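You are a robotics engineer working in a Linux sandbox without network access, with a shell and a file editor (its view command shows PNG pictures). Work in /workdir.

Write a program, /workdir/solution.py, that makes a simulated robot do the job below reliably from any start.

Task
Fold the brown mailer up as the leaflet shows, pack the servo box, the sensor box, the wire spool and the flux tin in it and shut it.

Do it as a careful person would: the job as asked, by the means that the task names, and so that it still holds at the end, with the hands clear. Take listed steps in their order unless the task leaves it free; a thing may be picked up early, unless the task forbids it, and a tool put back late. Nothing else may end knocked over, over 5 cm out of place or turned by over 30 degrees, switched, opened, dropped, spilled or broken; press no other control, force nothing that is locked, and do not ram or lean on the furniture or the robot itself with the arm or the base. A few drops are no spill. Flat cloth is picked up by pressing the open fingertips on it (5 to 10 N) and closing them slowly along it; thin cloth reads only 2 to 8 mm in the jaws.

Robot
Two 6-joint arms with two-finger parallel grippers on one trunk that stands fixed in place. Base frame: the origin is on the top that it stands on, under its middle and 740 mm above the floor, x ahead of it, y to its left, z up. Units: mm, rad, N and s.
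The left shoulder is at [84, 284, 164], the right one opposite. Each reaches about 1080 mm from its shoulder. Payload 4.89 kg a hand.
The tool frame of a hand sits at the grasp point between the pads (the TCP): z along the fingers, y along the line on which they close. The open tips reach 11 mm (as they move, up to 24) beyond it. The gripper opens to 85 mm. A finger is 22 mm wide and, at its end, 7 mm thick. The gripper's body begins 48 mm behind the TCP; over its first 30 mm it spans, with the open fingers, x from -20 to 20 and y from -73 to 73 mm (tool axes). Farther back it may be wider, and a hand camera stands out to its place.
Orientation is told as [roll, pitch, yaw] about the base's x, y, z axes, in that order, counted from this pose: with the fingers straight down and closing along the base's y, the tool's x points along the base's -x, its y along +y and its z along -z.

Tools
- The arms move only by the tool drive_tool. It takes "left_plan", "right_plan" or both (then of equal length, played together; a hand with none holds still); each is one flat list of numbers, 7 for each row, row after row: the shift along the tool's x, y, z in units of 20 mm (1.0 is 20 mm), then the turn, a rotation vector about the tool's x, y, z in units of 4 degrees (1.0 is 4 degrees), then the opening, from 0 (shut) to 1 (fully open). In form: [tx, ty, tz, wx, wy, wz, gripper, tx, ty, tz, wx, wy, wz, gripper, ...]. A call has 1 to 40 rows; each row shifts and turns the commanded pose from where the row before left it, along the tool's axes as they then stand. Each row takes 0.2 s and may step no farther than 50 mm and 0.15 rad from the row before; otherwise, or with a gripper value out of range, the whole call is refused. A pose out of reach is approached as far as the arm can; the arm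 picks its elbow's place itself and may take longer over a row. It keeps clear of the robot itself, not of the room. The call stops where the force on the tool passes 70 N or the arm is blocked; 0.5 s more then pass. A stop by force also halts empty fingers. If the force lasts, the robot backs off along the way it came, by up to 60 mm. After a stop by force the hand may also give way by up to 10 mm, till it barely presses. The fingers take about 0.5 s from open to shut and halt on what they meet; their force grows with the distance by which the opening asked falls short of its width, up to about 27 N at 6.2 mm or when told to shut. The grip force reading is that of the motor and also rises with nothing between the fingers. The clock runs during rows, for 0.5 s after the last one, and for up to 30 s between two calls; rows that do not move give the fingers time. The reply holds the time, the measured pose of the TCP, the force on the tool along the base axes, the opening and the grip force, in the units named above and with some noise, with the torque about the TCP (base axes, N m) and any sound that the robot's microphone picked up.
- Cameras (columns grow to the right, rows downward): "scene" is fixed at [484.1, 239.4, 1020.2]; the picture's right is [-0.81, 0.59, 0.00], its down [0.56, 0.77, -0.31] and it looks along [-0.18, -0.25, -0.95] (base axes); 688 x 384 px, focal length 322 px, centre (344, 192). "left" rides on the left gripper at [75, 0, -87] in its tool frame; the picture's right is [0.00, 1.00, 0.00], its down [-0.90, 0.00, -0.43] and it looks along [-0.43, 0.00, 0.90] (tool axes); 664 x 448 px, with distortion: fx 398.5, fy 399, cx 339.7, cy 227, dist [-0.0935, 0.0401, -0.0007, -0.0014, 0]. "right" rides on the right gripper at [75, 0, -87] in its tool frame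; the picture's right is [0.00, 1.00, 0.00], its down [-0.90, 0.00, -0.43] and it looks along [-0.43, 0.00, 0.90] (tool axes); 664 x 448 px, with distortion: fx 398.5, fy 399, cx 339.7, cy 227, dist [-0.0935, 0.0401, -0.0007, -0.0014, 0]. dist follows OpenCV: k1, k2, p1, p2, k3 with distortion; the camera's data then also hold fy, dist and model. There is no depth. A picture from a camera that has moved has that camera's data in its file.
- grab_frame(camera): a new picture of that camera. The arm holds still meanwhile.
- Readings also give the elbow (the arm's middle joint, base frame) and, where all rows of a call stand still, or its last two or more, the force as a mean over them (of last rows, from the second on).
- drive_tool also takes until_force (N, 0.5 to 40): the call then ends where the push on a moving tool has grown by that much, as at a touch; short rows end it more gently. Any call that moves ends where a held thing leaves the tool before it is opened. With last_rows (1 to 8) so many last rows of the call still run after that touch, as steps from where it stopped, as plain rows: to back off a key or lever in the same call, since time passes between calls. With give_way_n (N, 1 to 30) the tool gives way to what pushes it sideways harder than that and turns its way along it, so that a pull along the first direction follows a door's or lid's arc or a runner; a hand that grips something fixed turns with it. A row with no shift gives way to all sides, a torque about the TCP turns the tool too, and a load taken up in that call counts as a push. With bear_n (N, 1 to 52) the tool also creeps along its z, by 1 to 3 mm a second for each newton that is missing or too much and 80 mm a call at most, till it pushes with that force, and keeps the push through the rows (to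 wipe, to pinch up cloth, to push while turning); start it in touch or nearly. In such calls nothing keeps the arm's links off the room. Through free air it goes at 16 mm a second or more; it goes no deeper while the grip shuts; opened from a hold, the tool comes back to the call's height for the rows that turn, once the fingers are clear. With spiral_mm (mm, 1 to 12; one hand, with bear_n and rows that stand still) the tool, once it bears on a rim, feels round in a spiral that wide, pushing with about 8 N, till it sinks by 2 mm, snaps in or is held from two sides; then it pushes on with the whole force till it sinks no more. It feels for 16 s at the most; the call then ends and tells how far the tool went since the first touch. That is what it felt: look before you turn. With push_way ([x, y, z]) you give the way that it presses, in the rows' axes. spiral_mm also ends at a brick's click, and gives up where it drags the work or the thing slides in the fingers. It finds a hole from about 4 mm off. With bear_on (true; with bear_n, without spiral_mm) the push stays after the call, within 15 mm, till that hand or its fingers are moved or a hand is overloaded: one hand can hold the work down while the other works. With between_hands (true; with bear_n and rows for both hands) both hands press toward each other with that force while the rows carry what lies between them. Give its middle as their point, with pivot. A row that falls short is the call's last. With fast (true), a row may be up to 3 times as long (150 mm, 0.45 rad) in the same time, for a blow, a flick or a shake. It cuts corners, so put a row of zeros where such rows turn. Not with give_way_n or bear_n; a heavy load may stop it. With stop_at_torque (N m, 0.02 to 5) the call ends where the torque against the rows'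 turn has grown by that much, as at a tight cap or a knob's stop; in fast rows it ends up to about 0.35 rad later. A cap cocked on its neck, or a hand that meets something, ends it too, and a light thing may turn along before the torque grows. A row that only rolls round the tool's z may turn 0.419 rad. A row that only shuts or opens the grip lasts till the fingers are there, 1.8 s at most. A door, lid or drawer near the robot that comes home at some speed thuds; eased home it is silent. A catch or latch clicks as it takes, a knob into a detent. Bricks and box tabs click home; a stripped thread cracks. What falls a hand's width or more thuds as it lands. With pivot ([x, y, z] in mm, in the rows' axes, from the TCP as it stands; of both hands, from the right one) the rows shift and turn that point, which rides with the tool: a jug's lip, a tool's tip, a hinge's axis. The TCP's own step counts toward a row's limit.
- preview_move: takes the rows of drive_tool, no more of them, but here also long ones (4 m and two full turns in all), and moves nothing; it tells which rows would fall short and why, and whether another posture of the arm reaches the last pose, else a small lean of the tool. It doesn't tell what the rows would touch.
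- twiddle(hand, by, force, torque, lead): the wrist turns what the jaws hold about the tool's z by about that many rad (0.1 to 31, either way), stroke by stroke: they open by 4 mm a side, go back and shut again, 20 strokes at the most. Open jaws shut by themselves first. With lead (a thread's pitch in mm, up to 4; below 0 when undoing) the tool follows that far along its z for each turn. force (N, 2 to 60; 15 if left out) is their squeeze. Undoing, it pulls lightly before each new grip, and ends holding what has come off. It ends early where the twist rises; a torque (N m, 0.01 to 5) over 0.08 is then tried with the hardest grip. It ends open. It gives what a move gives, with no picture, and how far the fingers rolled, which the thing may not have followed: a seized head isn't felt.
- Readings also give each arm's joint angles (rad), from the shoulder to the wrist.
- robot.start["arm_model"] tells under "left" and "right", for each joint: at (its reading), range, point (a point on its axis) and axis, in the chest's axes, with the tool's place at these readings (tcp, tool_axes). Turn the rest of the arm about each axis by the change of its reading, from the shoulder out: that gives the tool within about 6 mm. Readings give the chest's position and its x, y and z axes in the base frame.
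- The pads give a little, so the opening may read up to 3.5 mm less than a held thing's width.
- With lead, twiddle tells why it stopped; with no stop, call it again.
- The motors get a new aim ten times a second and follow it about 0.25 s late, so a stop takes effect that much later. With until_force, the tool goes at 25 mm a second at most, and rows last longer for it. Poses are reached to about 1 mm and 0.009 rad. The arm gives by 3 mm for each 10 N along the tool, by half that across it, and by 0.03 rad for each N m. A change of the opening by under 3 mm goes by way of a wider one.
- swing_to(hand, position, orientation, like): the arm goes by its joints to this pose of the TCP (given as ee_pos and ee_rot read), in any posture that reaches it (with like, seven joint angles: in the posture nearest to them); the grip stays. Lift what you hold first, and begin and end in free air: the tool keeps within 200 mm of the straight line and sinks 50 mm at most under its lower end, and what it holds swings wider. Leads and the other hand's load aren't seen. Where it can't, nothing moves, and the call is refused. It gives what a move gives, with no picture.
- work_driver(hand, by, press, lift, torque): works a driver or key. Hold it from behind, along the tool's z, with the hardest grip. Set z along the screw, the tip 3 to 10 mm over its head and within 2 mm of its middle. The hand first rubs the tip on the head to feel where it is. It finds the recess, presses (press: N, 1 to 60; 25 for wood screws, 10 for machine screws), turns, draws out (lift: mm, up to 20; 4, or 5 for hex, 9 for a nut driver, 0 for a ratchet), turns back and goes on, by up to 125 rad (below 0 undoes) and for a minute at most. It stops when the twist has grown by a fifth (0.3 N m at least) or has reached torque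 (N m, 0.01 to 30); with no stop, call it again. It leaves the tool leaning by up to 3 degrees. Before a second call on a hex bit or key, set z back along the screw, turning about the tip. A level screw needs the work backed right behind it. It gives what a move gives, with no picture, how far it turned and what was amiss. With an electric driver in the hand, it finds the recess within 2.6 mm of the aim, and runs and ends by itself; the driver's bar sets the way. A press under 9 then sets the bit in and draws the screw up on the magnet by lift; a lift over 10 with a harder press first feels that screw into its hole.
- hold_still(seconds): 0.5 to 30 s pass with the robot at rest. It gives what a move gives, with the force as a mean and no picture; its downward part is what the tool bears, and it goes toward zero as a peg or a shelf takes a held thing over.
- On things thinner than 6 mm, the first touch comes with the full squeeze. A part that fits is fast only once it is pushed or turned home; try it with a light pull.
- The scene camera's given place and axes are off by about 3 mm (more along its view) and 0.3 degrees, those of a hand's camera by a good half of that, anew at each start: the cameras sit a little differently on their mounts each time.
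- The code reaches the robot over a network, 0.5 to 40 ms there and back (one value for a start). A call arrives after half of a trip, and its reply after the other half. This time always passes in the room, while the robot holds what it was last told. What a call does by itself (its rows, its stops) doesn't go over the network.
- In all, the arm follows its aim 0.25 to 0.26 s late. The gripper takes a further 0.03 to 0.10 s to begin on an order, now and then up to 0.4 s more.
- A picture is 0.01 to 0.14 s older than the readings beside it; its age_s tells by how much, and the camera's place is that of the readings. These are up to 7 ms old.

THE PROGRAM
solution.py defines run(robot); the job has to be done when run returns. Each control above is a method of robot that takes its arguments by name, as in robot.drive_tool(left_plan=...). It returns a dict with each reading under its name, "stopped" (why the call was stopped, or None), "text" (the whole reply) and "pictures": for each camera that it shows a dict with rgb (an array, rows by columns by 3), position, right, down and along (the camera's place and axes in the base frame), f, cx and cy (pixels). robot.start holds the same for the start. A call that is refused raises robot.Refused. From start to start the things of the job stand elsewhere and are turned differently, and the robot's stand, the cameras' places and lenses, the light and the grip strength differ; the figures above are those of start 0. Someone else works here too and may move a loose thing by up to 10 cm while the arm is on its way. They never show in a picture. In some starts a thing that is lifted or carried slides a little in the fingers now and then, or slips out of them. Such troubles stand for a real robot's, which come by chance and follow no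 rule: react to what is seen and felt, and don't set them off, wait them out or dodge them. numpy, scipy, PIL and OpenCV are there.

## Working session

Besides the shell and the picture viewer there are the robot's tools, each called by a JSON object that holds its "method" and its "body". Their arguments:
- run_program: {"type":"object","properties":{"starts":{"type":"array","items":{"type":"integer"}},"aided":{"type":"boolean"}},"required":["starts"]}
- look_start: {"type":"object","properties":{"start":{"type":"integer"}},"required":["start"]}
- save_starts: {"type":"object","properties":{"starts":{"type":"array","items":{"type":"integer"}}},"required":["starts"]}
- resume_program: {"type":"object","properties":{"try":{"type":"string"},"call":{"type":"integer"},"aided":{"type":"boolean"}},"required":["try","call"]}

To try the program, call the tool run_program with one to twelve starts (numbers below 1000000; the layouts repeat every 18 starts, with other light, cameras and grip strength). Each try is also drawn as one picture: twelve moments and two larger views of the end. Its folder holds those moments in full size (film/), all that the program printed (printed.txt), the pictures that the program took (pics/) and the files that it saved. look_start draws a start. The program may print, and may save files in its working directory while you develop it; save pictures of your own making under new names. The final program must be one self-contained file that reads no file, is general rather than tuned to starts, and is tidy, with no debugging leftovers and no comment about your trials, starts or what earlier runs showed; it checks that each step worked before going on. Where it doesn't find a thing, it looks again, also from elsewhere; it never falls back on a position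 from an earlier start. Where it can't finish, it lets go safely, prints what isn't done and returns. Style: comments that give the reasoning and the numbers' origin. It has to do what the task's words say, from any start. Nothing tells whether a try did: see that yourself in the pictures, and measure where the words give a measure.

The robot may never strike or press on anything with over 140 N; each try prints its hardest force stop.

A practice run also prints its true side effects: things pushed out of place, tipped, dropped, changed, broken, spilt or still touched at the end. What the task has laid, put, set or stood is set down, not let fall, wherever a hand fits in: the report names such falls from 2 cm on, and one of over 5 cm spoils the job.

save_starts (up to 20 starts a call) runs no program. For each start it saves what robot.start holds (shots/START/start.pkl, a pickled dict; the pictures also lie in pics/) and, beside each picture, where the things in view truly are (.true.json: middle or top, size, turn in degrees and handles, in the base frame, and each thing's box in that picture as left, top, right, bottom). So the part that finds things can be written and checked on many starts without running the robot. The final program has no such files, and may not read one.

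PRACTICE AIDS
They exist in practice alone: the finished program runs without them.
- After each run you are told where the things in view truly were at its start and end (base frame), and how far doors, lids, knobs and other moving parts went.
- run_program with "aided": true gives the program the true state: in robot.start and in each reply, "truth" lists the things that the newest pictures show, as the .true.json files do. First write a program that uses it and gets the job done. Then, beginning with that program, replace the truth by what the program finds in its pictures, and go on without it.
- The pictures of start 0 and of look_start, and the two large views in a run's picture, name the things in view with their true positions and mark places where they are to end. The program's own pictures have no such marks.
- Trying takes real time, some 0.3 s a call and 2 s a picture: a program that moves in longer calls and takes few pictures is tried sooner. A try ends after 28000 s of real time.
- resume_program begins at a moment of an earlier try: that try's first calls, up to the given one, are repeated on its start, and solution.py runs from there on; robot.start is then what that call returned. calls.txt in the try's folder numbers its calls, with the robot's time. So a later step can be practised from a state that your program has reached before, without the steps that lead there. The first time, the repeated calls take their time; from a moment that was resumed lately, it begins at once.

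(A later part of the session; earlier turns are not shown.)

```bash
cd /workdir; cat src/74_work.py
```

```text
# ---------------------------------------------------------------------------- working
HOLD_FORCE, DRAG_FORCE = 37.0, 7.0
ENTRY_FORCE, JAM_FORCE = 8, 32  # a hand that comes in should meet nothing, and no crease takes more than 20 N
DRAG_SHARE, DRAG_STROKE = 0.75, 100.0  # the card follows the fingertips by only this share of their way
DRAG_GRIPS = [hold for hold in ON_FLOOR + ON_LID if hold.cost < 1.5 and abs(hold.p[3, 0] + 18 * hold.R[3, 0, 2]) < 5]
LEANS = (0, 15, -15, 30, -30, 45, -45)
Grasp = collections.namedtuple("Grasp", "merit hand grip opening")


class Worker(Lookout):
    """Carries moves out."""

    def __init__(self, robot):
        super().__init__(robot)
        self.grasp = None  # the last one with which a thing was taken
        self.barred = []  # places to which the mailer could not be slid from the present one

    def press(self, hand, way, newtons, farthest):
        """Go on that way, by so many mm at most, till the hand presses with this force."""
        arms = self.arms
        z = arms.aim[hand][1][:, 2]
        give = 0.15 * (way + z * (z @ way))  # the arm gives 0.3 mm per N along the tool, half that across
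        gone = 0.0
        while gone < farthest:
            missing = newtons + arms.force(hand) @ way
            if missing < 0.15 * newtons:
                return
            step = give * missing if missing < newtons - 3 else way * min(2.5, newtons * give @ way)
            arms.shift(hand, step, step=2, rest=2)
            gone += length(step)
        raise Trouble(f"the {hand} hand met nothing to press on")

    def take_hold(self, hand, hold, *keep_off, newtons=HOLD_FORCE):
        """The other arm first gets clear of the hold and of some more sets of balls."""
        if self.holding == (hand, hold):
            try:
                return self.park(OTHER[hand], *keep_off) if keep_off else None
            except Trouble:
                pass
        self.let_go()
        arms = self.arms
        self.clear_away(OTHER[hand], self.swept(hand, hold), *keep_off)
        self.travel(hand, *hold.poses(self.mailer, entering=True)[0], hold.opening)
        self.glance(hand)
        poses = hold.poses(self.mailer, entering=True)
        arms.drive(hand, poses[1:3], step=25, rest=1)
        arms.drive(hand, poses[3:], step=5, rest=2)
        self.holding = hand, hold
        if not hold.clamps:
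            return self.press(hand, -EZ, newtons, 22)
        arms.drive(hand, [], 0, rest=4)
        if not 1.0 < arms.width(hand) < 14:
            raise Trouble("the fingers missed the card")
        if hold.entry[0] is not hold.p:
            arms.drive(hand, hold.poses(self.mailer)[3:], step=2)
            self.press(hand, -EZ, 7, 6)
            self.mailer = self.mailer.folded({"back": 90.0})

    def let_go(self):
        if self.holding:
            hand, hold = self.holding
            way_out = self.swept(hand, hold)
            if ball_gap(*way_out, *self.arms.balls(OTHER[hand])).min() < HANDS_GAP + 6:
                with contextlib.suppress(Trouble):
                    self.park(OTHER[hand], way_out)
            poses, self.holding = hold.poses(self.mailer), None
            poses = [(p + (self.arms.aim[hand][0] - poses[3][0]) * [1, 1, 0], R) for p, R in poses]
            if hold.clamps:
                self.arms.drive(hand, [], hold.opening, rest=3)
            self.arms.drive(hand, poses[2:3], step=4)
            self.arms.drive(hand, poses[1::-1], step=30)

    def retreat(self):
        """After a step that went wrong, each hand leaves the card along its fingers, the holding one last."""
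        arms, card = self.arms, list(self.mailer.slabs().values())
        for hand in HANDS:
            p, R = arms.aim[hand]
            if not (self.holding and self.holding[0] == hand) and min(slab_gap(card, *arms.balls(hand)), p[2] - 50) < 20:
                with contextlib.suppress(Trouble):
                    if not arms.opening[hand] and arms.width(hand) > 1 and arms.carrying != hand:
                        arms.drive(hand, [], arms.width(hand) + 14, rest=3)
                    arms.drive(hand, [(p + 3 * EZ - 15 * R[:, 2], R)], step=4)
                    arms.drive(hand, [(p + 10 * EZ - 80 * R[:, 2], R)], step=15)
        with contextlib.suppress(Trouble):
            self.let_go()

    def in_mailer(self, hand):
        """A hand's aim in the mailer's frame."""
        p, R = self.arms.aim[hand]
        return self.mailer.from_base(p), self.mailer.axes.T @ R

    def slide(self, hand, grip, chain):
        """Slide the mailer over the table through a chain of places, or drag it a stroke along that."""
        if not grip.clamps:
            chain = chain[np.r_[0, np.cumsum(length(np.diff(chain[:, :2], axis=0)))] < DRAG_STROKE]
            chain = chain[0] + (chain - chain[0]) / DRAG_SHARE
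            p, axes = placed(chain, grip.p[[1, 3]])
            chain = chain[:max(np.cumprod(self.room.pose_slack(hand, p, axes[:, None] @ grip.R[[1, 3]], grip.opening)[0].min(1) > -4).sum(), 2)]
        p, axes = placed(chain, grip.p)
        R, rims = axes @ grip.R[3], placed(chain, rim_points(self.mailer.folds))[0]
        passed = self.room.pose_slack(hand, np.vstack([p[:, 3], p[-1]]), np.vstack([R, R[[-1] * 4]]), grip.opening)[2:]
        self.take_hold(hand, grip, passed, (rims, np.full(rims.shape[1], 10.0)), newtons=DRAG_FORCE)
        p, R = self.in_mailer(hand)
        p, R = placed(chain, p[None])[0][:, 0], axes @ R
        if grip.clamps:
            self.arms.drive(hand, zip(p + EZ, R), step=18)
            self.arms.drive(hand, [(p[-1], R[-1])], rest=1)
            self.mailer = self.mailer.moved(*chain[-1])
        else:
            self.arms.drive(hand, zip(p, R), step=2.5, rest=2)
            self.mailer = self.mailer.moved(*chain[0] + DRAG_SHARE * (chain[-1] - chain[0]))
            self.let_go()
            self.look(place=12.0)

    def grips_to_slide(self):
        """The holds by which the mailer can be slid: first the plainest ones, then all."""
        folds = self.mailer.folds
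        if folds["front"] > 70:
            grips = ON_FRONT + [hold for s in SIDES if latched(folds, s) for hold in ON_DOUBLE_WALL[s]]
        else:
            grips = [grip for grip in DRAG_GRIPS if grip.p[3, 1] < LID_Y or folds["back"] < 5]
        grips = [grip for grip, slack in zip(grips, usable(grips, [folds])) if slack > 0]
        plain = [grip for grip in grips if self.holding and grip is self.holding[1]
                 or grip.cost < 0.7 and (abs(grip.p[3, 0]) < 40 or abs(grip.p[3, 1]) < 10)]
        return [some for some in (plain, grips) if some]

    def make_room(self, task, hands=HANDS, elsewhere=False):
        """Slide the mailer to where the hands are less cramped at a task, and from where they can get it
        away again. Returns whether there was such a place."""
        def merit_at(place):
            if any(length((place - other) * SWEEP) < 80 for other in self.barred + [self.mailer.place] * elsewhere):
                return -np.inf
            return (task.staff(self.room, self.mailer.moved(*place), None, hands) or [-np.inf])[0] + roominess(self.room, place)

        def merit_with_exit(place):
            merit = merit_at(place)
            if np.isfinite(merit) and grips[0].clamps:
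                p, R = self.mailer.moved(*place).to_base(np.array([g.p for g in grips]), np.array([g.R for g in grips]))
                merit += comfort(max(self.room.pose_slack(hand, p, R, 36.0, True)[0].min(1).max() for hand in HANDS) - 8)
            return merit

        for grips in self.grips_to_slide():
            found = Places(self.room, self.mailer, grips, self.holding).best(merit_with_exit, task.ideal - 3)
            if found and found[0] > merit_at(self.mailer.place) + 1:
                self.barred.append(found[3][-1])
                self.slide(*found[1:])
                self.barred.clear()
                return True
        return False

    def prepare(self, task):
        """Bring the hands into place for a task. Returns the working hand and its move."""
        staffing = task.staff(self.room, self.mailer, self.holding)
        if staffing is None:
            raise Trouble("the hands cannot get at the mailer")
        _, hand, move, hold = staffing
        if hold:
            self.take_hold(OTHER[hand], hold)
        else:
            self.let_go()
            self.clear_away(OTHER[hand], self.swept(hand, move))
        self.travel(hand, *move.poses(self.mailer)[0], move.openings[0])
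        self.glance(hand)
        return hand, move

    def pick(self, hand, move):
        """Start a flat flap by the friction of the fingertips on its rim."""
        arms, mailer = self.arms, self.mailer
        poses = move.poses(mailer)
        (above, R), out = poses[1], mailer.axes @ move.out
        for newtons in move.newtons + np.array([0, 1, 2]):
            arms.drive(hand, poses[1:2], step=25, rest=2)
            # The tips have to bear lightly on the table to meet a rim that is only 3 mm high.
            arms.shift(hand, -EZ * (7.0 + arms.pose(hand)[0][2] - above[2]), step=3, rest=2)
            arms.shift(hand, 0.3 * max(arms.force(hand)[2] - 1.5, 0) * EZ - 6 * out, step=3, rest=2)
            self.press(hand, -out, newtons, 16)
            start = arms.aim[hand][0] * [1, 1, 0] + EZ * (above[2] - 6)
            start, radius = start - out, move.radius - 0.3 * newtons
            angles = np.radians(np.r_[0:6:1.5, 6:move.angle:3, move.angle])
            arms.drive(hand, [(start + radius * ((np.cos(a) - 1) * out + np.sin(a) * EZ), R) for a in angles], rest=15)
            lifted = length(arms.force(hand)) > 1.8
            arms.drive(hand, poses[3:], step=12)
            if lifted:
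                return
        raise Trouble("the flap keeps slipping off the fingertips")

    def push(self, hand, move, dwell=0.0, tilt=0):
        """Push a flap over, hold it there while the crease takes its set, and ease it back. A side flap
        that lies flat is first laid on the fingertips by tilting the mailer."""
        poses = move.poses(self.mailer)
        self.arms.guarded(hand, poses[1:2], ENTRY_FORCE, step=25)
        if tilt:
            holder = self.holding[0]
            level = self.arms.aim[holder]
            self.arms.drive(holder, [self.mailer.to_base(*tilted(*self.in_mailer(holder), tilt))], step=3)
            self.arms.drive(hand, poses[2:3], step=8)
            self.arms.drive(holder, [level], step=3)
        self.arms.guarded(hand, poses[2:move.peak + 1], JAM_FORCE, step=8, rest=1)
        self.arms.wait(dwell)
        self.arms.drive(hand, poses[move.peak + 1:-1], step=12)
        self.arms.drive(hand, poses[-1:], step=30)

    def roll(self, hand, move):
        """Roll a side flap in, squeeze it against the outer wall till its tabs drop into their slots, and press it home.
        Returns whether they were heard to click."""
        arms, poses = self.arms, move.poses(self.mailer)
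        clicks = arms.clicks
        arms.guarded(hand, poses[1:2], ENTRY_FORCE, step=25)
        arms.drive(hand, poses[2:move.peak + 1], step=7)
        arms.wait(3)
        for k in range(move.peak + 1, len(poses) - 5):
            arms.drive(hand, [poses[k]], move.openings[k], step=5, rest=2)
        (first, R), (last, _), rubbed, above, top, away = poses[-6:]
        # The hand follows the closing fingers, so that the outer one stays on its wall.
        for asked in (27, 20, 13, 6, 0, 0):
            width = max(asked, arms.width(hand) - 7, 10)
            arms.drive(hand, [(last + (first - last) * (width - 11) / (ASTRIDE - 11), R)], asked, rest=2)
        arms.drive(hand, [rubbed], step=2, rest=2)
        if arms.clicks == clicks:
            arms.shift(hand, -4 * EZ, step=2, rest=2)
        # Easing off slowly gives the tabs time to drop.
        for asked in (7, 10.2, ASTRIDE):
            arms.drive(hand, [], asked, rest=3)
        arms.drive(hand, [above], step=20)
        arms.drive(hand, [top], 0, step=4, rest=2)
        arms.shift(hand, -14 * EZ, step=2, rest=2, until_force=25)
        arms.wait(2)
        arms.drive(hand, [above], step=5)
        arms.drive(hand, [away], step=25)
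        return arms.clicks > clicks

    def bend(self, hand, move, dwell):
        """Grip a flap, turn it, and let it go where it comes to rest."""
        arms, poses = self.arms, move.poses(self.mailer)
        arms.drive(hand, poses[1:3], step=20, rest=1)
        arms.drive(hand, [], 0, rest=4)
        arms.drive(hand, poses[3:move.peak + 1], step=6)
        arms.wait(dwell)
        arms.drive(hand, poses[move.peak + 1:-2], step=6)
        arms.drive(hand, [], move.openings[-1], rest=3)
        arms.drive(hand, poses[-2:], step=20)

    def tuck_in(self, hand, move):
        """Swing the lid over, feel the tuck flap in behind the front wall, and press the lid down."""
        arms, poses = self.arms, move.poses(self.mailer)
        arms.guarded(hand, poses[1:2], ENTRY_FORCE, step=25)
        arms.drive(hand, poses[2:-6], step=6, rest=1)
        for deeper in (0, 3, 6):
            entry = [(p + deeper * self.mailer.axes @ [0, 0.85, -0.5], R) for p, R in poses[-7:-4]]
            arms.drive(hand, entry[:1], step=3, rest=1)
            if not arms.drive(hand, entry[1:], step=3, rest=1, until_force=10):
                break
        arms.drive(hand, poses[-4:-3], step=4, rest=1)
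        self._press_lid(hand, poses[-3:-1], poses[-1])

    def try_lid(self, hand, move):
        """Feel whether the lid is right down, which the pictures show poorly. One that is not is pressed."""
        above, near, probe, home = move.poses(self.mailer)
        self.arms.drive(hand, [near], step=20, rest=1)
        proud = self.arms.drive(hand, [probe], step=2, rest=2, until_force=2.5)
        if proud:
            self._press_lid(hand, [home], above)
        else:
            self.arms.drive(hand, [above], step=25)
        return not proud

    def _press_lid(self, hand, poses, away):
        arms = self.arms
        arms.drive(hand, poses + [(poses[-1][0] - 8 * EZ, poses[-1][1])], step=3, rest=2, until_force=18)
        self.press(hand, -EZ, 12, 12)
        arms.wait(12)
        arms.shift(hand, 8 * EZ, step=1.5)
        arms.drive(hand, [away], step=20)

    def best_grasp(self, thing, grips, hands=HANDS):
        """The best Grasp among some grips, or None."""
        near = [other.slab() for other in self.things if other.name != thing.name and other.place is not None]
        near += [slab for slab in self.mailer.slabs().values() if slab.corners()[:, 2].max() > CARD]
        room, options = Room(self.room.table, self.room.walls, [self.leaflet]), []
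        for hand, width, spare in itertools.product(hands, {grip[2] for grip in grips}, (20, 9)):
            some = [grip for grip in grips if grip[2] == width]
            p, R = (np.array(part)[:, None] for part in zip(*[thing.gripped(*grip) for grip in some]))
            slack, q, balls, radii = room.pose_slack(hand, p - np.array([0, 30, 65, 100])[:, None] * R[..., 2], R.repeat(4, 1), width + spare)
            merits = (comfort(slack.min(1) + 2) + comfort(3 * (slab_gap(near, balls, radii).min(1) + 3)) + spare / 10
                      - length((q[:, -1] - self.arms.joints(hand)) * JOINT_SWEEP) / 600)
            options += [Grasp(merit - abs(grip[1]) / 15, hand, grip, width + spare) for merit, grip in zip(merits, some) if np.isfinite(merit)]
        return max(options, default=None)

    def pick_up(self, thing, grips, hand):
        """The thing is sought once more from just above it."""
        arms = self.arms
        for _ in range(3):
            grasp, was = self.best_grasp(thing, grips, [hand]), thing.place
            if grasp is None:
                raise Surprise(f"the {thing.name} is out of this hand's reach")
            p, R = thing.gripped(*grasp.grip)
            self.clear_away(OTHER[hand], self.room.pose_slack(hand, p - np.outer([0, 100], R[:, 2]), np.array([R, R]), grasp.opening)[2:])
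            self.travel(hand, p - 100 * R[:, 2], R, grasp.opening)
            if not self.note_things(self.view(hand), [thing]):
                raise Surprise(f"the {thing.name} is gone")
            if length((thing.place - was)[:2]) < 8 and abs(thing.place[2] - was[2]) < 10:
                break
        p, R = thing.gripped(*grasp.grip)
        arms.drive(hand, [(p - 35 * R[:, 2], R)], step=25)
        if arms.drive(hand, [(p, R)], step=5, rest=1, until_force=8):
            raise Surprise(f"a finger came down on the {thing.name}")
        arms.drive(hand, [], 0, rest=4)
        self.grasp, arms.carrying = grasp, hand
        self.check_load(thing)
        arms.drive(hand, [(p + 10 * EZ, R)], step=5)
        arms.drive(hand, [(p + 10 * EZ - 60 * R[:, 2], R)], step=20)

    def set_down(self, thing):
        """Set the thing that a hand carries down at its place on the board or the table."""
        arms, (_, hand, grip, opening) = self.arms, self.grasp
        p, R = thing.gripped(*grip)
        self.travel(hand, p + 10 * EZ - 75 * R[:, 2], R, 0)
        self.check_load(thing)
        arms.drive(hand, [(p + 16 * EZ, R)], step=15)
        arms.drive(hand, [(p - 8 * EZ, R)], step=3, until_force=3)
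        arms.carrying = None
        arms.drive(hand, [], opening, rest=3)
        arms.drive(hand, [(p - 100 * R[:, 2], R)], step=15, rest=2)
        self.note_things(self.view(hand), [thing])

    def unload(self):
        """Set a carried thing down on whatever lies under it."""
        arms, hand = self.arms, self.arms.carrying
        if hand:
            arms.shift(hand, -EZ * (arms.aim[hand][0][2] - 15), step=5, until_force=3)
            arms.carrying = None
            arms.drive(hand, [], self.grasp.opening, rest=3)
            arms.shift(hand, 80 * EZ, step=15)

    def bring_out(self, thing):
        """A thing close to an arm's foot or to a wall can only be taken by a leaning hand. It is
        moved to a free spot nearby, from which it can be taken upright."""
        grasp, rng, best = self.best_grasp(thing, thing.grips(LEANS)), np.random.default_rng(3), (-np.inf, None)
        if grasp is None:
            raise Trouble(f"no hand gets at the {thing.name}")
        about = [other.slab() for other in self.things if other is not thing and other.place is not None]
        about += list(self.mailer.slabs().values())
        for shift in rng.normal(size=(400, 3)) * [1, 1, 0.6] * np.linspace(60, 220, 400)[:, None]:
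            moved = copy.copy(thing)
            moved.place = thing.place + shift
            around = moved.place * [1, 1, 0] + ring(42, 0, 8)
            feet = {self.support(point) for point in around}
            if feet in ({0.0}, {BOARD_TOP}) and slab_gap(about, around + 10 * EZ, 0) > 8 and self.room.on_table(around).min() > 20:
                moved.foot = feet.pop()
                grasps = self.best_grasp(moved, [grasp.grip], [grasp.hand]), self.best_grasp(moved, thing.grips())
                if all(grasps):
                    best = max(best, (sum(g.merit for g in grasps) - length(shift) / 100, moved), key=lambda spot: spot[0])
            if best[0] > -1:
                break
        if best[1] is None:
            raise Trouble(f"there is no free spot for the {thing.name}")
        self.pick_up(thing, [grasp.grip], grasp.hand)
        thing.place, thing.foot = best[1].place, best[1].foot
        self.set_down(thing)

    def check_load(self, thing):
        if abs(self.arms.width(self.grasp.hand) - self.grasp.grip[2]) > 4:
            self.arms.carrying = None
            raise Surprise(f"the {thing.name} is not in the fingers")

    def stow(self, hand, move, thing):
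        """Lower a thing till it stands on the floor, and let go of it."""
        arms = self.arms
        while True:
            self.travel(hand, *move.poses(self.mailer)[0], 0)
            self.check_load(thing)
            try:
                view = self.glance(hand)
                break
            except Surprise:
                self.look(place=8.0)
        slid = thing.slide_in(view, *arms.pose(hand))
        poses = [(p - slid * R[:, 0], R) for p, R in move.poses(self.mailer)]
        arms.drive(hand, poses[1:2], step=20)
        if not arms.drive(hand, poses[2:3], step=5, until_force=4):
            arms.shift(hand, -12 * EZ, step=2, until_force=3)
        if arms.pose(hand)[0][2] > poses[3][0][2] + 12:
            raise Surprise(f"something is in the way of the {thing.name}")
        arms.carrying = None
        arms.drive(hand, [], move.opening, rest=3)
        thing.place, thing.foot = self.spot_for(thing), CARD
        arms.shift(hand, 10 * EZ, step=5)
        arms.drive(hand, poses[:1], step=20, rest=2)
        if not self.note_things(self.view(hand), [thing]):
            with contextlib.suppress(Trouble):  # it was felt to stand on the floor, so it is there unless it shows elsewhere
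                self.search(thing)
```

```bash
cd /workdir; cat src/80_job.py; cat src/58_things.py
```

```text
# ---------------------------------------------------------------------------- the job
STARTED = 11.0  # a flap that stands this steep lets the fingertips in under its rim
MOST_TRIES = 5


class Step:
    """A piece of folding: its task, the Worker's method that carries it out, and what Lookout.look is to expect after it."""

    def __init__(self, name, make_task, action, outcomes, limits):
        self.name, self.make_task, self.action, self.outcomes, self.limits = name, make_task, action, outcomes, limits

    def task(self):
        return self.make_task()


def side_name(s):
    return "right" if s > 0 else "left"


class Job(Worker):
    """Each stage of the leaflet lists the steps that the pictures show to be still open; they are done till none is left."""

    def __init__(self, robot):
        super().__init__(robot)
        self.tries, self.rng = collections.Counter(), np.random.default_rng(2)
        self.clicked, self.lid_down = {s: False for s in SIDES}, False

    def short(self, name, angle, good, enough):
        """Whether a step is due. After two tries, less will do."""
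        return angle < (good if self.tries[name] < 2 else enough)

    def pushes(self, dwell, tilt=0):
        return functools.partial(self.push, dwell=dwell, tilt=tilt)

    def wall_steps(self, F):
        """Flat card cannot be gripped, so each wall is first started by its outermost rim."""
        def ears(wall, value):
            return {(wall + " ear", s): value for s in SIDES}

        if F["front"] < STARTED:
            yield Step("start the front wall", lambda: Task(picks(F, ["front"], [(x, -WALL_Y - WALL_HEIGHT) for x in (-55, -32, 32, 55)],
                                                                  50, 15), ON_FLOOR), self.pick, [{"front": 22}], {"front": (0, 60)})
        elif self.short("fold the front wall", F["front"], 83, 76):
            yield Step("fold the front wall", lambda: Task(front_pushes(F), ON_FLOOR), self.pushes(10),
                       [{"front": 87, **ears("front", -10)}, {}], {"front": (0, 105), **ears("front", (-35, 10))})
        if F["back"] < 28 and F["back"] + F["lid"] + F["tuck"] < STARTED:
            yield Step("start the tuck flap", lambda: Task(picks(F, ["tuck"], [(x, TUCK_END) for x in (-30, 0, 30)], 55, 15), ON_LID),
                       self.pick, [{"tuck": 23}], {"tuck": (0, 60)})
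        elif F["back"] < 28:
            yield Step("raise the back wall", lambda: Task(back_raises(F), ON_FLOOR + ON_SIDE_FLAPS), self.pushes(2),
                       [{"back": 47}, {}], {"back": (0, 75), "lid": (-10, 25), "tuck": (0, 50)})
        elif self.short("fold the back wall", F["back"], 70, 62):
            yield Step("fold the back wall", lambda: Task(back_overbends(F), lid_stops(F), ("lid", "tuck")), self.pushes(10),
                       [{"back": 80, "lid": -29, **ears("back", -7)}, {}],
                       {"back": (30, 100), "lid": (-50, 20), "tuck": (0, 50), **ears("back", (-35, 10))})

    def ear_steps(self, F):
        for s, wall in itertools.product(SIDES, ("back", "front")):
            ear, name = (wall + " ear", s), f"fold the {side_name(s)} {wall} ear"
            if self.short(name, F[ear], 79, 70):
                yield Step(name, lambda ear=ear: Task(ear_pushes(F, ear), ON_FRONT), self.pushes(10), [{ear: 87}, {}],
                           {ear: (-25, 115), wall: (F[wall] - 14, F[wall] + 6)})

    def side_steps(self, F):
        """One side is finished before the other is begun, for its double wall is what keeps the box square."""
        for s in sorted(SIDES, key=lambda s: -F["outer", s]):
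            outer, top, inner = double_wall(s)[:3]
            name, caught = f"roll the {side_name(s)} side in", latched(F, -s)
            if latched(F, s) and (self.clicked[s] or self.tries[name] >= 3):
                continue
            if F[outer] < 25 and F[top] < 25:
                yield Step(f"raise the {side_name(s)} side", lambda s=s: Task(side_raises(F, s), ON_DOUBLE_WALL[-s] if caught else ON_FRONT, tilt=s),
                           self.pushes(3, s), [{outer: 47}, {}], {outer: (0, 90)})
            else:
                moves = (side_rolls if F[top] + F[inner] < 50 else side_rerolls)({**F, "back": 90}, s)
                holds = (ON_DOUBLE_WALL[-s],) if caught else (ear_clamps(F, -s), [("back ear", -s)])
                yield Step(name, lambda moves=moves, holds=holds: Task(moves, *holds), functools.partial(self.latch, s=s),
                           [{**{panel: 90 for panel in double_wall(s)}, "back": 89}, {outer: 51, top: 53, inner: 64}, {}],
                           {outer: (20, 62), top: (0, 100), inner: (0, 110), "back": (65, 95)})
            if F[outer] > 25:
                return

    def latch(self, hand, move, s):
        self.clicked[s] = self.roll(hand, move)
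        self.let_go()

    def wing_steps(self, F):
        for s in SIDES:
            wing, name = ("wing", s), f"fold the {side_name(s)} wing"
            if F["lid"] < 30 and self.short(name, F[wing], 87, 82):
                yield Step(name, lambda s=s: Task(wing_pushes(F, s), tuck_clamps(F), ["tuck"]), self.pushes(10),
                           [{wing: 93}, {}], {wing: (-10, 130)})

    def lid_steps(self, F):
        holds = wall_top_holds(1) + wall_top_holds(-1), double_wall(1) + double_wall(-1)
        sights = [{"lid": 90, "tuck": 90}, {"lid": 55, "tuck": 70}, {}], {"lid": (-40, 70), "tuck": (20, 130)}
        if F["lid"] < 30 and self.short("bend the tuck flap", F["tuck"], 45, 35):
            yield Step("bend the tuck flap", lambda: Task(tuck_bends(F), *holds), functools.partial(self.bend, dwell=8),
                       [{"tuck": 58}, {}], {"tuck": (10, 110), "lid": (F["lid"] - 14, F["lid"] + 25)})
        elif not shut(F):
            self.lid_down = False
            yield Step("tuck the lid in", lambda: Task(lid_sweeps(F), *holds), self.tuck_in, *sights)
        elif not self.lid_down:
            yield Step("see that the lid stays down", lambda: Task(lid_presses(F)), self.check_lid, *sights)

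    def check_lid(self, hand, move):
        self.lid_down = self.try_lid(hand, move)

    def next_step(self, steps, slides, mishaps):
        """The first step that the hands can do in comfort; failing that, the mailer is slid, and None is returned.
        The more often that was done already, the less comfort is asked for."""
        merits = []
        if mishaps == 3 and not slides and self.make_room(steps[0].task, elsewhere=True):
            return None
        for step in steps:
            step.task.shake(self.rng, 2 * max(mishaps, self.tries[step.name] - 1))
            merits.append((step.task.staff(self.room, self.mailer, self.holding) or [-np.inf])[0] - step.task.ideal)
            if merits[-1] > -(7 if self.mailer.folds["front"] > 70 else 12) - 4 * slides:
                return step
        if slides < 8 and any(self.make_room(step.task) for step in steps):
            return None
        if not np.nanmax(merits + [-np.inf]) > -np.inf:
            raise Trouble(f"the hands find no way to {steps[0].name}")
        return steps[np.nanargmax(merits)]

    def fold(self, stage):
        slides = mishaps = 0
        while steps := list(stage(self.mailer.folds)):
            if self.tries[steps[0].name] >= MOST_TRIES:
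                raise Trouble(f"{MOST_TRIES} tries to {steps[0].name} failed")
            begun = None
            try:
                step = self.next_step([step for step in steps if self.tries[step.name] < MOST_TRIES], slides, mishaps)
                slides = 0 if step else slides + 1
                if step:
                    hand, move = self.prepare(step.task)
                    print(step.name)
                    begun, self.doubted = step, False
                    self.tries[step.name] += 1
                    step.action(hand, move)
                    self.look(step.outcomes, step.limits)
                    mishaps = 0
            except Trouble as trouble:
                mishaps += 1
                if mishaps > MOST_TRIES:
                    raise
                print(f"({trouble})")
                self.retreat()
                self.look(*((begun.outcomes[::-1], begun.limits) if begun else ()), place=8.0)

    def in_place(self, thing, tolerance):
        if thing.place is None:
            return False
        off = self.mailer.from_base(np.r_[thing.place[:2], 0])[:2] - thing.spot
        askew = 0 if thing.round else wrap(thing.place[2] - self.mailer.yaw, 180)
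        return length(off) + abs(askew) / 3 < tolerance

    def fetch(self, thing, mishaps):
        """Bring one thing into the box, or to its spot if it is in there already."""
        task = Task(stowings(self.mailer.folds, thing.spot, 90 if thing.round else 0, thing.width), fetch_from=thing.slab().origin)

        def ways():
            """(merit, hand, move) for each hand that can both take the thing and stow it."""
            pairs = [(task.staff(self.room, self.mailer, None, [hand]), self.best_grasp(thing, thing.grips(), [hand])) for hand in HANDS]
            return [(staffing[0] + grasp.merit, *staffing[1:3]) for staffing, grasp in pairs if staffing and grasp]

        def draw_near(elsewhere):
            hands = [hand for hand in HANDS if self.best_grasp(thing, thing.grips(), [hand])] or HANDS
            if elsewhere or (task.staff(self.room, self.mailer, None, hands) or [-np.inf])[0] < task.ideal - 7:
                self.make_room(task, hands, elsewhere)
            self.let_go()

        self.let_go()
        if thing.foot != CARD:
            draw_near(mishaps % 3 == 2)
            if (self.best_grasp(thing, thing.grips()) or [-np.inf])[0] < -4:
                self.bring_out(thing)
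                draw_near(False)
        if not ways():
            raise Trouble(f"no hand can take the {thing.name} into the box")
        _, hand, move = max(ways(), key=lambda way: way[0] + self.rng.uniform(0, 5 * mishaps))
        self.clear_away(OTHER[hand], self.swept(hand, move))
        self.pick_up(thing, thing.grips(), hand)
        self.stow(hand, move, thing)
        self.doubted = False

    def put_back(self, thing):
        """A thing that is still in a hand goes back to where it was taken from."""
        with contextlib.suppress(Surprise):
            if self.arms.carrying:
                self.check_load(thing)
                self.set_down(thing)

    def pack(self, thing):
        print(f"pack the {thing.name}")
        for attempt in range(2 * MOST_TRIES):
            try:
                if thing.place is None:
                    self.search(thing)
                self.fetch(thing, attempt)
            except Trouble as trouble:
                print(f"({trouble})")
                self.retreat()
                self.put_back(thing)
                self.look(place=6.0)
                self.search(thing)
            thing.packed = self.in_place(thing, 7 + 2 * attempt)
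            if thing.packed:
                return
        raise Trouble(f"the {thing.name} does not get to its place")

    def stand_clear(self):
        self.let_go()
        for hand in HANDS:
            with contextlib.suppress(Trouble):
                self.park(hand, (self.mailer.origin[None] + BOX_HEIGHT / 2 * EZ, np.array([110.0])))

    def work(self):
        self.survey()
        for stage in (self.wall_steps, self.ear_steps, self.side_steps):
            self.fold(stage)
        for thing in self.things:
            self.pack(thing)
        self.fold(self.wing_steps)
        self.fold(self.lid_steps)
        self.stand_clear()


def run(robot):
    job = Job(robot)
    try:
        job.work()
        print("The mailer is folded, packed and shut.")
    except (Trouble, robot.Refused) as trouble:
        print(f"Not finished: {trouble}.")
        print("Not packed:", ", ".join(thing.name for thing in job.things if not thing.packed) or "nothing")
        print("The mailer is not known to be shut.")
        with contextlib.suppress(Trouble, robot.Refused):
            if job.mailer:
                job.unload()
                job.retreat()


# ---------------------------------------------------------------------------- the things to pack
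def ring(radius, z, count=20):
    return np.array([radius * heading(angle) + z * EZ for angle in np.arange(count) * 360 / count])


def frame(half_x, half_y, z):
    corners = np.array(rectangle(-half_x, half_x, -half_y, half_y))
    points = np.linspace(corners, np.roll(corners, -1, 0), 6, endpoint=False).reshape(-1, 2)
    return np.column_stack([points, np.full(len(points), z)])


class Thing:
    """A small box or a round thing, known by its colour: a hue and a least saturation in the plane of a
    View's two ratios. Its marks are rings of points that have to show that colour, or must not."""

    def __init__(self, name, size, hue, saturation, spot, coloured=None):
        self.name, self.size, self.hue, self.saturation, self.spot = name, np.array(size, float), hue, saturation, spot
        self.round, self.width, self.height = coloured is not None, size[0], size[2]
        self.place, self.foot, self.packed = None, BOARD_TOP, False
        if self.round:  # only a ring of the top, between two radii, has the colour
            inner, outer = coloured
            marks = [(ring(outer - 1.5, self.height), 1), (ring(outer + 1.5, self.height), -1)]
            marks += [(ring(inner + 1.5, self.height), 1), (ring(inner - 1.5, self.height), -1)] * (inner > 0)
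        else:
            marks = [(frame(*(self.size[:2] / 2 - 1.5 * sign), z), sign) for sign in SIDES for z in (0, self.height)]
        self.marks = np.vstack([points for points, _ in marks])
        self.signs = np.concatenate([np.full(len(points), sign) for points, sign in marks])

    def slab(self):
        outline = ring(self.width / 2, 0, 12)[:, :2] if self.round else centred(self.size)
        return Slab([*self.place[:2], self.foot + self.height / 2], turn(EZ, self.place[2]), outline, self.height / 2)

    def grips(self, leans=(0,)):
        """Ways to grip this thing, as (the camera's heading from the thing's own, lean toward it, width).
        Only an upright grip over a box's length is of use in the mailer."""
        sides = [(camera, self.width) for camera in (range(0, 360, 20) if self.round else (90, -90))]
        sides += [(camera, self.size[1]) for camera in (0, 180) if any(leans) and not self.round]
        return [(camera, lean, width) for camera, width in sides for lean in leans]

    def gripped(self, camera, lean, width):
        """The tool's pose for a grip. Leaning pads reach past the middle, so that their lowest corners are there."""
        side = self.place[2] + camera
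        R = tool_axes(side, lean, side)
        tips = np.r_[self.place[:2], self.foot + GRIP_HEIGHT + TIP[0] * abs(R[2, 0])] - 0.7 * TIP[0] * np.sign(lean) * heading(side)
        return tips - tip_reach(width) * R[:, 2], R

    def colour(self, view, pixel):
        """Where a view has this thing's colour, with the white label of a box filled in; a pixel is so many mm."""
        a, b = view.ratios[..., 0], view.ratios[..., 1]
        off_hue = np.abs(wrap(np.degrees(np.arctan2(b, a)) - self.hue[0]))
        image = ramp(off_hue, 1.3 * self.hue[1], self.hue[1]) * ramp(np.hypot(a, b), 0.8 * self.saturation, 1.2 * self.saturation)
        image = (image * view.free).astype(np.float32)
        return image if self.round else cv2.morphologyEx(image, cv2.MORPH_CLOSE, np.ones((int(9 / pixel) * 2 + 1,) * 2))

    def scores(self, view, image, points):
        """For arrays of marks: the share of the coloured ones that show the colour, less that of the others."""
        values, free = view.read_all([image, view.free], points)
        shares = [(values * free)[..., side].sum(-1) / np.maximum(free[..., side].sum(-1), 0.6 * side.sum())
                  for side in (self.signs > 0, self.signs < 0)]
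        return shares[0] - shares[1]

    def sought(self, view, support):
        """The best (score, place, foot) in a view. support gives the height of what lies under a point, or None off the table."""
        def on_plane(pixel, z):
            ray = (pixel - view.centre) / view.focal @ view.axes[:2] + view.axes[2]
            return view.eye + ray * (z - view.eye[2]) / min(ray[2], -0.05)

        pixel = length(on_plane(view.centre, self.height) - view.eye) / view.focal[0]
        image, best = self.colour(view, pixel), (0.0, None, None)
        _, _, sizes, middles = cv2.connectedComponentsWithStats((image > 0.5).astype(np.uint8))
        blobs = [i for i in np.argsort(-sizes[:, 4]) if i and sizes[i, 4] * pixel ** 2 > 80]
        for middle in middles[blobs[:5]]:
            foot = support(on_plane(middle, self.height + CARD))
            if foot is None:
                continue
            start = on_plane(middle, foot + self.height * (1 if self.round else 0.6))[:2]
            places = [np.r_[start, yaw] for yaw in ([0] if self.round else range(0, 180, 45))]
            for blur in (3.0, 0.8):
                soft = cv2.GaussianBlur(image, (0, 0), max(blur / pixel, 0.5))
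                score, place = max((climb(lambda p: self.scores(view, soft, placed(p, self.marks)[0] + foot * EZ), place,
                                          blur * np.array([1, 1, 0 if self.round else 3]), 2)[::-1] for place in places),
                                   key=lambda found: found[0])
                places = [place]
            best = max(best, (score, place, foot), key=lambda found: found[0])
        return best

    def slide_in(self, view, p, R):
        """How far this thing lies off the middle of the upright fingers that hold it, along the tool's x."""
        image, slides = self.colour(view, 0.3), np.arange(-14, 14.1, 0.5)
        marks = p - (tip_reach(self.width) + GRIP_HEIGHT) * EZ + self.marks @ np.array([R[:, 1], R[:, 0], EZ])
        scores = self.scores(view, cv2.GaussianBlur(image, (0, 0), 3), marks + slides[:, None, None] * R[:, 0])
        return slides[np.argmax(scores - 0.005 * np.abs(slides))]


def things_to_pack():
    """The boxes lie side by side in the middle of the floor and go in first, for the fingers need
    the room at their ends; the round things then stand there, and are held from front and back."""
    return [Thing("servo box", (52, 36, 18), (58, 32), 0.22, (0, -18)),
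            Thing("sensor box", (50, 34, 17), (180, 24), 0.42, (0, 26)),
            Thing("wire spool", (38, 38, 18), (-99, 13), 0.55, (-51, 1), coloured=(13.7, 19)),
            Thing("flux tin", (39, 39, 17), (-42, 17), 0.33, (51, 1), coloured=(0, 17.7))]
```

```bash
cd /workdir; cat src/20_arm.py src/40_plan.py
```

```text
# ---------------------------------------------------------------------------- the arms
# Link lengths and joint ranges are those of robot.start["arm_model"]. The left arm is
# the right one's mirror image, so the formulas are written for the right one.
ARM_BASE = np.array([60.0, -420.0, 164.0])
UPPER_ARM, FOREARM, SIDE_STEP, WRIST_STEP, WRIST_TO_TCP = 425.0, 392.0, 134.0, 100.0, 242.0
JOINT_RANGE = np.array([[-2.967, 2.967], [-1.658, 1.954], [0.035, 2.862],
                        [-1.151, 4.764], [-2.967, 2.967], [-3.054, 3.054]])
MIRROR = {"right": np.ones(3), "left": np.array([1.0, -1.0, 1.0])}
FULL_OPENING, FOOT_RADIUS = 85.0, 75.0


def _arm_plane(q1):
    zero = np.zeros_like(q1)
    return (np.stack([np.cos(q1), np.sin(q1), zero], -1),
            np.stack([-np.sin(q1), np.cos(q1), zero], -1))


def _dot(a, b):
    return np.einsum("...i,...i", a, b)


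def inverse_kinematics(hand, p, R):
    """Joint angles (elbow up) for arrays of TCP poses, and the slack that is left to the
    nearest joint stop or stretched posture (rad; below 0 if the pose is out of reach)."""
    m = MIRROR[hand]
    x, z = R[..., 0] * m, R[..., 2] * m
    w = p * m - WRIST_TO_TCP * z - ARM_BASE
    radius = np.hypot(w[..., 0], w[..., 1])
    q1 = np.arctan2(w[..., 1], w[..., 0]) - np.arcsin(SIDE_STEP / np.maximum(radius, 140))
    out, side = _arm_plane(q1)
    q5 = np.arccos(np.clip(_dot(z, side), -1, 1))
    pitch = np.arctan2(-_dot(z, out), -z[..., 2])
    step = out * np.cos(pitch)[..., None] - EZ * np.sin(pitch)[..., None]
    q6 = np.arctan2(_dot(x, np.cross(step, z)), -_dot(x, step))
    a, b = _dot(w - WRIST_STEP * step, out), (w - WRIST_STEP * step)[..., 2]
    cos3 = (a * a + b * b - UPPER_ARM ** 2 - FOREARM ** 2) / (2 * UPPER_ARM * FOREARM)
    q3 = np.arccos(np.clip(cos3, -1, 1))
    q2 = np.arctan2(a, b) - np.arctan2(FOREARM * np.sin(q3), UPPER_ARM + FOREARM * np.cos(q3))
    q = np.stack([q1, q2, q3, q2 + q3 - pitch, q5, q6], -1)
    return q, np.minimum(joint_slack(q), (radius - 175) / 100)


def joint_slack(q):
    stops = np.minimum(q - JOINT_RANGE[:, 0], JOINT_RANGE[:, 1] - q).min(-1) - 0.06
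    # With a straight elbow or wrist small tool steps need fast joints.
    singular = np.minimum(q[..., 2] - 0.4, 1.2 - np.abs(q[..., 4] - np.pi / 2))
    return np.minimum(stops, singular)


# The links are wrapped in balls: (link, place along it from 0 to 1, radius).
LINK_BALLS = ([("foot", t, 72) for t in (0.15, 0.55, 1)] + [("shoulder", t, 64) for t in (0.5, 1.1)]
              + [("upper", t, 52) for t in np.linspace(0.15, 0.85, 6)]
              + [("elbow", t, 60) for t in (-0.1, 0.45, 0.9)]
              + [("fore", t, 42) for t in np.linspace(0.15, 0.87, 7)]
              + [("wrist1", t, 45) for t in (-0.12, 0.45, 1)]
              + [("wrist2", t, 45) for t in (-0.25, 0.4, 1)]
              + [("flange", t, 44) for t in (-0.15, 0.5)])
LINK_RADII = np.array([r for _, _, r in LINK_BALLS], float)
LINK_NAMES = np.array([name for name, _, _ in LINK_BALLS])
LINK_ENDS = {"foot": (0, 1), "shoulder": (1, 2), "upper": (2, 3), "elbow": (3, 4), "fore": (4, 5),
             "wrist1": (5, 6), "wrist2": (6, 7), "flange": (7, 8)}
LINK_WEIGHTS = np.array([(1 - t) * np.eye(9)[LINK_ENDS[name][0]] + t * np.eye(9)[LINK_ENDS[name][1]]
                         for name, t, _ in LINK_BALLS])
LOW_LINKS = np.isin(LINK_NAMES, ("foot", "shoulder", "upper"))
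FIXED_LINKS = LINK_NAMES == "foot"
WRIST_LINKS = np.isin(LINK_NAMES, ("wrist1", "wrist2", "flange"))


def forward_kinematics(hand, q):
    """TCP position, tool axes and the centres of the link balls for arrays of joint angles."""
    q1, q2, q3, q4, q5, q6 = (q[..., i, None] for i in range(6))
    out, side = _arm_plane(q[..., 0])
    pitch = q2 + q3 - q4
    step = out * np.cos(pitch) - EZ * np.sin(pitch)
    z = side * np.cos(q5) - (out * np.sin(pitch) + EZ * np.cos(pitch)) * np.sin(q5)
    x = np.cross(step, z) * np.sin(q6) - step * np.cos(q6)
    base = ARM_BASE + 0 * out
    shoulder = base + 138 * side
    upper_end = shoulder + UPPER_ARM * (out * np.sin(q2) + EZ * np.cos(q2))
    elbow = upper_end - 131 * side
    wrist1 = elbow + FOREARM * (out * np.sin(q2 + q3) + EZ * np.cos(q2 + q3))
    wrist2 = wrist1 + 127 * side
    wrist3 = wrist2 + WRIST_STEP * step
    balls = LINK_WEIGHTS @ np.stack([base * [1, 1, 0], base, shoulder, upper_end, elbow, wrist1, wrist2, wrist3,
                                     wrist3 + 100 * z], -2)
    m = MIRROR[hand]
    x, z, p = x * m, z * m, (wrist3 + WRIST_TO_TCP * z) * m
    return p, np.stack([x, np.cross(z, x), z], -1), balls * m


def tip_reach(opening):
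    """How far the fingertips stand beyond the TCP: they swing on links 57 mm long, from
    11 mm when open to 24 mm when shut."""
    return 10.9 + (np.sqrt(57.15 ** 2 - (opening / 2 - 4.9) ** 2) - 43.04) * 0.942


PAD_BALLS = 12  # the first balls of the gripper are its pads, which are meant to touch things


@functools.lru_cache(64)
def gripper_balls(opening):
    """Centres (tool axes) and radii of balls that wrap the gripper and its camera."""
    y, e = opening / 2, tip_reach(opening)
    swing = 0.8 * (1 - opening / FULL_OPENING)
    knuckle = np.array([0, 30.6 + 31.5 * np.cos(swing), -84 + 28 * np.sin(swing), 14])
    heel = np.array([0, y + 24, e - 58, 13])
    finger = [(x, y + dy, e - back, r) for dy, back, r in ((3, 4.5, 4.5), (7, 15, 7), (7, 30, 8))
              for x in (r - 11, 11 - r)]
    finger += [(0, y + 15, e - 47, 13.5), heel, (heel + knuckle) / 2, knuckle]
    finger += [(x, (y + 21) / 2, (e - 122) / 2, 12) for x in (-8, 8)] + [(0, 22, -84, 20)]
    balls = [(x, s * across, z, r) for x, across, z, r in finger for s in (-1, 1)]
    balls += [(0, 0, -68, 18), (0, 0, -120, 41), (0, 0, -160, 42), (-40, 0, -92, 21), (-40, 0, -112, 21),
              (80, 0, -92, 23), (52, 0, -112, 15)]
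    balls = np.array(balls, float)
    return balls[:, :3], balls[:, 3]


@functools.lru_cache(64)
def rough_gripper_balls(opening):
    """A few bigger balls, for first siftings."""
    y = opening / 2
    balls = np.array([(0, s * across, z, r) for s in (-1, 1) for across, z, r in ((y + 5, -8, 13), (y / 2 + 32, -58, 20))]
                     + [(0, 0, -115, 43), (0, 0, -160, 42), (-38, 0, -102, 23), (80, 0, -92, 23)], float)
    return balls[:, :3], balls[:, 3]


def place_gripper(p, R, opening, rough=False):
    centres, radii = (rough_gripper_balls if rough else gripper_balls)(opening)
    return p[..., None, :] + centres @ np.swapaxes(R, -1, -2), radii


def ball_gap(a, ra, b, rb):
    """Least gap between two sets of balls (their leading dimensions broadcast)."""
    # One product gives all the squared distances: (a, a.a, 1) times (-2b, 1, b.b).
    left, right = np.ones(a.shape[:-1] + (5,), np.float32), np.ones(b.shape[:-2] + (5, b.shape[-2]), np.float32)
    left[..., :3], left[..., 3] = a, _dot(a, a)
    right[..., :3, :], right[..., 4, :] = -2 * np.swapaxes(b, -1, -2), _dot(b, b)
    gaps = (left.reshape(-1, 5) @ right).reshape(a.shape[:-1] + rb.shape) if b.ndim == 2 else left @ right
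    gaps = np.sqrt(np.abs(gaps, out=gaps), out=gaps).reshape(gaps.shape[:-2] + (len(ra) * len(rb),))
    gaps -= (ra[:, None] + rb).astype(np.float32).ravel()
    return gaps.min(-1).astype(float)


# ---------------------------------------------------------------------------- keeping clear
# Gaps to be kept (mm). The robot stops an arm short of its own parts, so these need more
# room than the contact alone would.
ROOM_GAP, CARD_GAP, SELF_GAP, HANDS_GAP = 15.0, 3.0, 25.0, 14.0

CEILING = 930.0  # the arms stay below the scene camera where it hangs over the table

# The camera mast between the arms: a foot and a bracket (balls), and a pole that leans backward.
MAST_FOOT = np.array([(0, 0, 20, 54), (0, 0, 60, 40), (-60, 0, 95, 32), (-20, 0, 95, 32), (25, 0, 95, 32)], float)
POLE_START, POLE_WAY, POLE_RADIUS = np.array([-12.0, 0, 110]), unit([-0.245, 0, 1]), 22.0
# The part of an arm that cannot make way for the other one.
SHOULDER = np.array([(*ARM_BASE[:2], 40, FOOT_RADIUS), (*ARM_BASE, 95)])


def mast_gap(centres, radii):
    offset = centres - POLE_START
    pole = length(offset - np.maximum(offset @ POLE_WAY, 0)[..., None] * POLE_WAY) - POLE_RADIUS - radii
    return np.minimum(pole.min(-1), ball_gap(centres, radii, MAST_FOOT[:, :3], MAST_FOOT[:, 3]))


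def shoulder_block(points):
    """From 0 to 1: how far some points stand in the circle that a shoulder sweeps (216 mm wide of its axis,
    100 mm above the table). An arm cannot turn past them."""
    high = points[points[:, 2] > 85]
    nearest = np.hypot(high[:, 0] - ARM_BASE[0], np.abs(high[:, 1]) + ARM_BASE[1]).min(initial=np.inf)
    return np.clip((240 - nearest) / 15, 0, 1)


class Room:
    """The table top, the walls, and the things that stand on the table, all as slabs."""

    def __init__(self, table, walls, things):
        self.table, self.walls, self.things = table, walls, things
        self.turn_limit = {hand: self._turn_limit(hand) for hand in HANDS}

    def _turn_limit(self, hand):
        """The angle at which an arm that turns inward would meet something with its shoulder. It cannot get beyond."""
        q, shoulder = np.outer(np.arange(0, 3.1, 0.03), np.eye(6)[0]), LINK_NAMES == "shoulder"
        gaps = slab_gap(self.things, forward_kinematics(hand, q)[2][:, shoulder], LINK_RADII[shoulder])
        return q[gaps < ROOM_GAP / 2, 0].min(initial=np.inf)

    def on_table(self, points):
        """How far points lie inside the table's edges."""
        return (self.table.offsets - ((points - self.table.origin) @ self.table.axes[:, :2]) @ self.table.normals.T).min(-1)

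    def card_slack(self, points):
        """By how much arrays of the mailer's rim points keep more than the due gap to what stands about.
        Flat card passes under the feet of the mast and the arms."""
        radii = np.full(points.shape[-2], ROOM_GAP * 0.8)
        slack = slab_gap(self.walls + self.things, points, radii)
        raised = points.reshape(-1, len(radii), 3)[0, :, 2] > 2 * CARD
        if not raised.any():
            return slack
        points, radii = points[..., raised, :], radii[raised]
        feet = np.hypot(points[..., 0] - ARM_BASE[0], np.abs(points[..., 1]) + ARM_BASE[1]) - FOOT_RADIUS - radii
        return np.minimum.reduce([slack, feet.min(-1), mast_gap(points, radii)])

    def arm_slack(self, hand, q, opening, rough=False):
        """By how much arrays of postures keep more than the due gaps to the room and to the
        arm's own links (mm); also their balls, those of the gripper first."""
        p, R, links = forward_kinematics(hand, q)
        grip, grip_radii = place_gripper(p, R, opening, rough)
        balls, radii = np.concatenate([grip, links], -2), np.r_[grip_radii, LINK_RADII]
        none = np.zeros(len(grip_radii), bool)
        moving, low, far = ~np.r_[none, FIXED_LINKS], np.r_[none, LOW_LINKS], np.r_[~none, WRIST_LINKS]
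        moving_balls, moving_radii = balls[..., moving, :], radii[moving]
        slack = np.minimum.reduce([
            slab_gap(self.walls, moving_balls, moving_radii) - ROOM_GAP,
            slab_gap(self.things, moving_balls, moving_radii) - ROOM_GAP / 2,
            (moving_balls[..., 2] - moving_radii)[..., 4 if rough else PAD_BALLS:].min(-1) - CARD_GAP,
            mast_gap(moving_balls, moving_radii) - ROOM_GAP,
            ball_gap(moving_balls, moving_radii, SHOULDER[:, :3] * MIRROR[OTHER[hand]], SHOULDER[:, 3]) - SELF_GAP,
            ball_gap(balls[..., far, :], radii[far], balls[..., low, :], radii[low]) - SELF_GAP,
            CEILING - (moving_balls[..., 2] + moving_radii).max(-1),
            np.where(q[..., 0] > self.turn_limit[hand], 200 * (self.turn_limit[hand] - q[..., 0]), np.inf),
            100 * joint_slack(q)])
        return slack, balls, radii

    def pose_slack(self, hand, p, R, opening, rough=False):
        q, reach = inverse_kinematics(hand, p, R)
        slack, balls, radii = self.arm_slack(hand, q, opening, rough)
        return np.minimum(slack, 100 * reach), q, balls, radii


# Roughly how far (mm) the outermost part moves when each joint turns by 1 rad.
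JOINT_SWEEP = np.array([700.0, 750, 550, 300, 260, 110])


def joint_line(a, b, spacing):
    steps = int(np.ceil(length((b - a) * JOINT_SWEEP) / spacing)) + 1
    return a + np.linspace(0, 1, steps + 1)[:, None] * (b - a)


class Route:
    """The search for postures from start to goal, joined by straight lines in joint space, along which slack_of stays positive."""

    def __init__(self, hand, start, goal, slack_of):
        self.hand, self.ends, self.slack_of = hand, np.array([start, goal]), slack_of
        self.end_slack, self.rng = np.minimum(slack_of(self.ends) - 1, 0), np.random.default_rng(0)

    def free(self, q):
        """An end that is in a tight spot may be left or entered as long as it gets no tighter."""
        near = length((q[..., None, :] - self.ends) * JOINT_SWEEP) < 150
        return self.slack_of(q) >= (near * self.end_slack).min(-1)

    def clear(self, a, b):
        line = joint_line(a, b, 14)
        return self.free(line[::6]).all() and self.free(line).all()

    def near_postures(self, count, spread):
        """Random postures above and beside the straight way."""
        rng, (start, goal) = self.rng, self.ends
        p, R, _ = forward_kinematics(self.hand, start + rng.uniform(-0.3, 1.3, (count, 1)).clip(0, 1) * (goal - start))
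        p = p + rng.normal(size=(count, 3)) * 60 * spread + EZ * rng.uniform(0, 200, (count, 1))
        R = Rotation.from_rotvec(rng.normal(size=(count, 3)) * 0.15 * spread).as_matrix() @ R
        q, reach = inverse_kinematics(self.hand, p, R)
        return q[reach > 0]

    def far_postures(self, count):
        """Random postures of any stretch, with the hand more or less downward."""
        low, high = self.ends.min(0) - [0.7, 0, 0, 0, 0, 1.5], self.ends.max(0) + [0.7, 0, 0, 0, 0, 1.5]
        low[1:5], high[1:5] = [-1.3, 0.5, -1.0, 0.7], [0.9, 2.7, 1.0, 2.45]
        q = self.rng.uniform(low, high, (count, 6))
        q[:, 3] += q[:, 1] + q[:, 2]
        return q[joint_slack(q) > 0]

    def by_stopovers(self):
        """A lazy road map: the shortest chain of stopovers is tried, and its blocked legs are struck out."""
        q = self.near_postures(120, 1.0)
        nodes, tried = np.vstack([self.ends, q[self.slack_of(q) > 5]]), set()
        cost = length((nodes[:, None] - nodes) * JOINT_SWEEP) + 60
        for _ in range(120):
            before = dijkstra(cost, indices=1, return_predecessors=True)[1]
            if before[0] < 0:
                break
            chain = [0]
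            while chain[-1] != 1:
                chain.append(before[chain[-1]])
            for i, j in zip(chain, chain[1:]):
                if (i, j) not in tried and not self.clear(nodes[i], nodes[j]):
                    cost[i, j] = cost[j, i] = 0
                    break
                tried.add((i, j))
            else:
                return list(nodes[chain])
        return None

    def by_trees(self):
        """A tree of paths grows from each end toward random postures, till the two can be joined."""
        def nearest(tree, q):
            distances = length((q[:, None] - np.array([path[-1] for path in tree])) * JOINT_SWEEP)
            return [tree[i] for i in distances.argmin(1)], distances.min(1)

        trees = [[end] for end in self.ends[:1]], [[end] for end in self.ends[1:]]
        for side in (0, 1) * 25:
            aims = np.vstack([self.near_postures(20, 2.0), self.far_postures(25)])
            paths, distances = nearest(trees[side], aims)
            tips = np.array([path[-1] for path in paths])
            lines = tips[:, None] + np.arange(1, 21)[:, None] * ((aims - tips) * 14 / distances[:, None])[:, None]
            steps = np.cumprod(self.free(lines), axis=1).sum(1)
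            grown = [path + [line[count - 2]] for path, line, count in zip(paths, lines, steps) if count > 3]
            trees[side].extend(grown)
            others, distances = nearest(trees[1 - side], np.array([path[-1] for path in grown]).reshape(-1, 6))
            for i in np.argsort(distances)[:8]:
                if self.clear(grown[i][-1], others[i][-1]):
                    return self.straightened((grown[i] + others[i][::-1])[::1 - 2 * side])
        return None

    def straightened(self, path):
        if len(path) < 3:
            return path
        last = next((k for k in range(len(path) - 1, 1, -1) if self.clear(path[0], path[k])), 1)
        return path[:1] + self.straightened(path[last:])


def find_path(hand, start, goal, slack_of, detours=True):
    route = Route(hand, start, goal, slack_of)
    if route.clear(start, goal):
        return [start, goal]
    return (route.by_stopovers() or route.by_trees()) if detours else None
```

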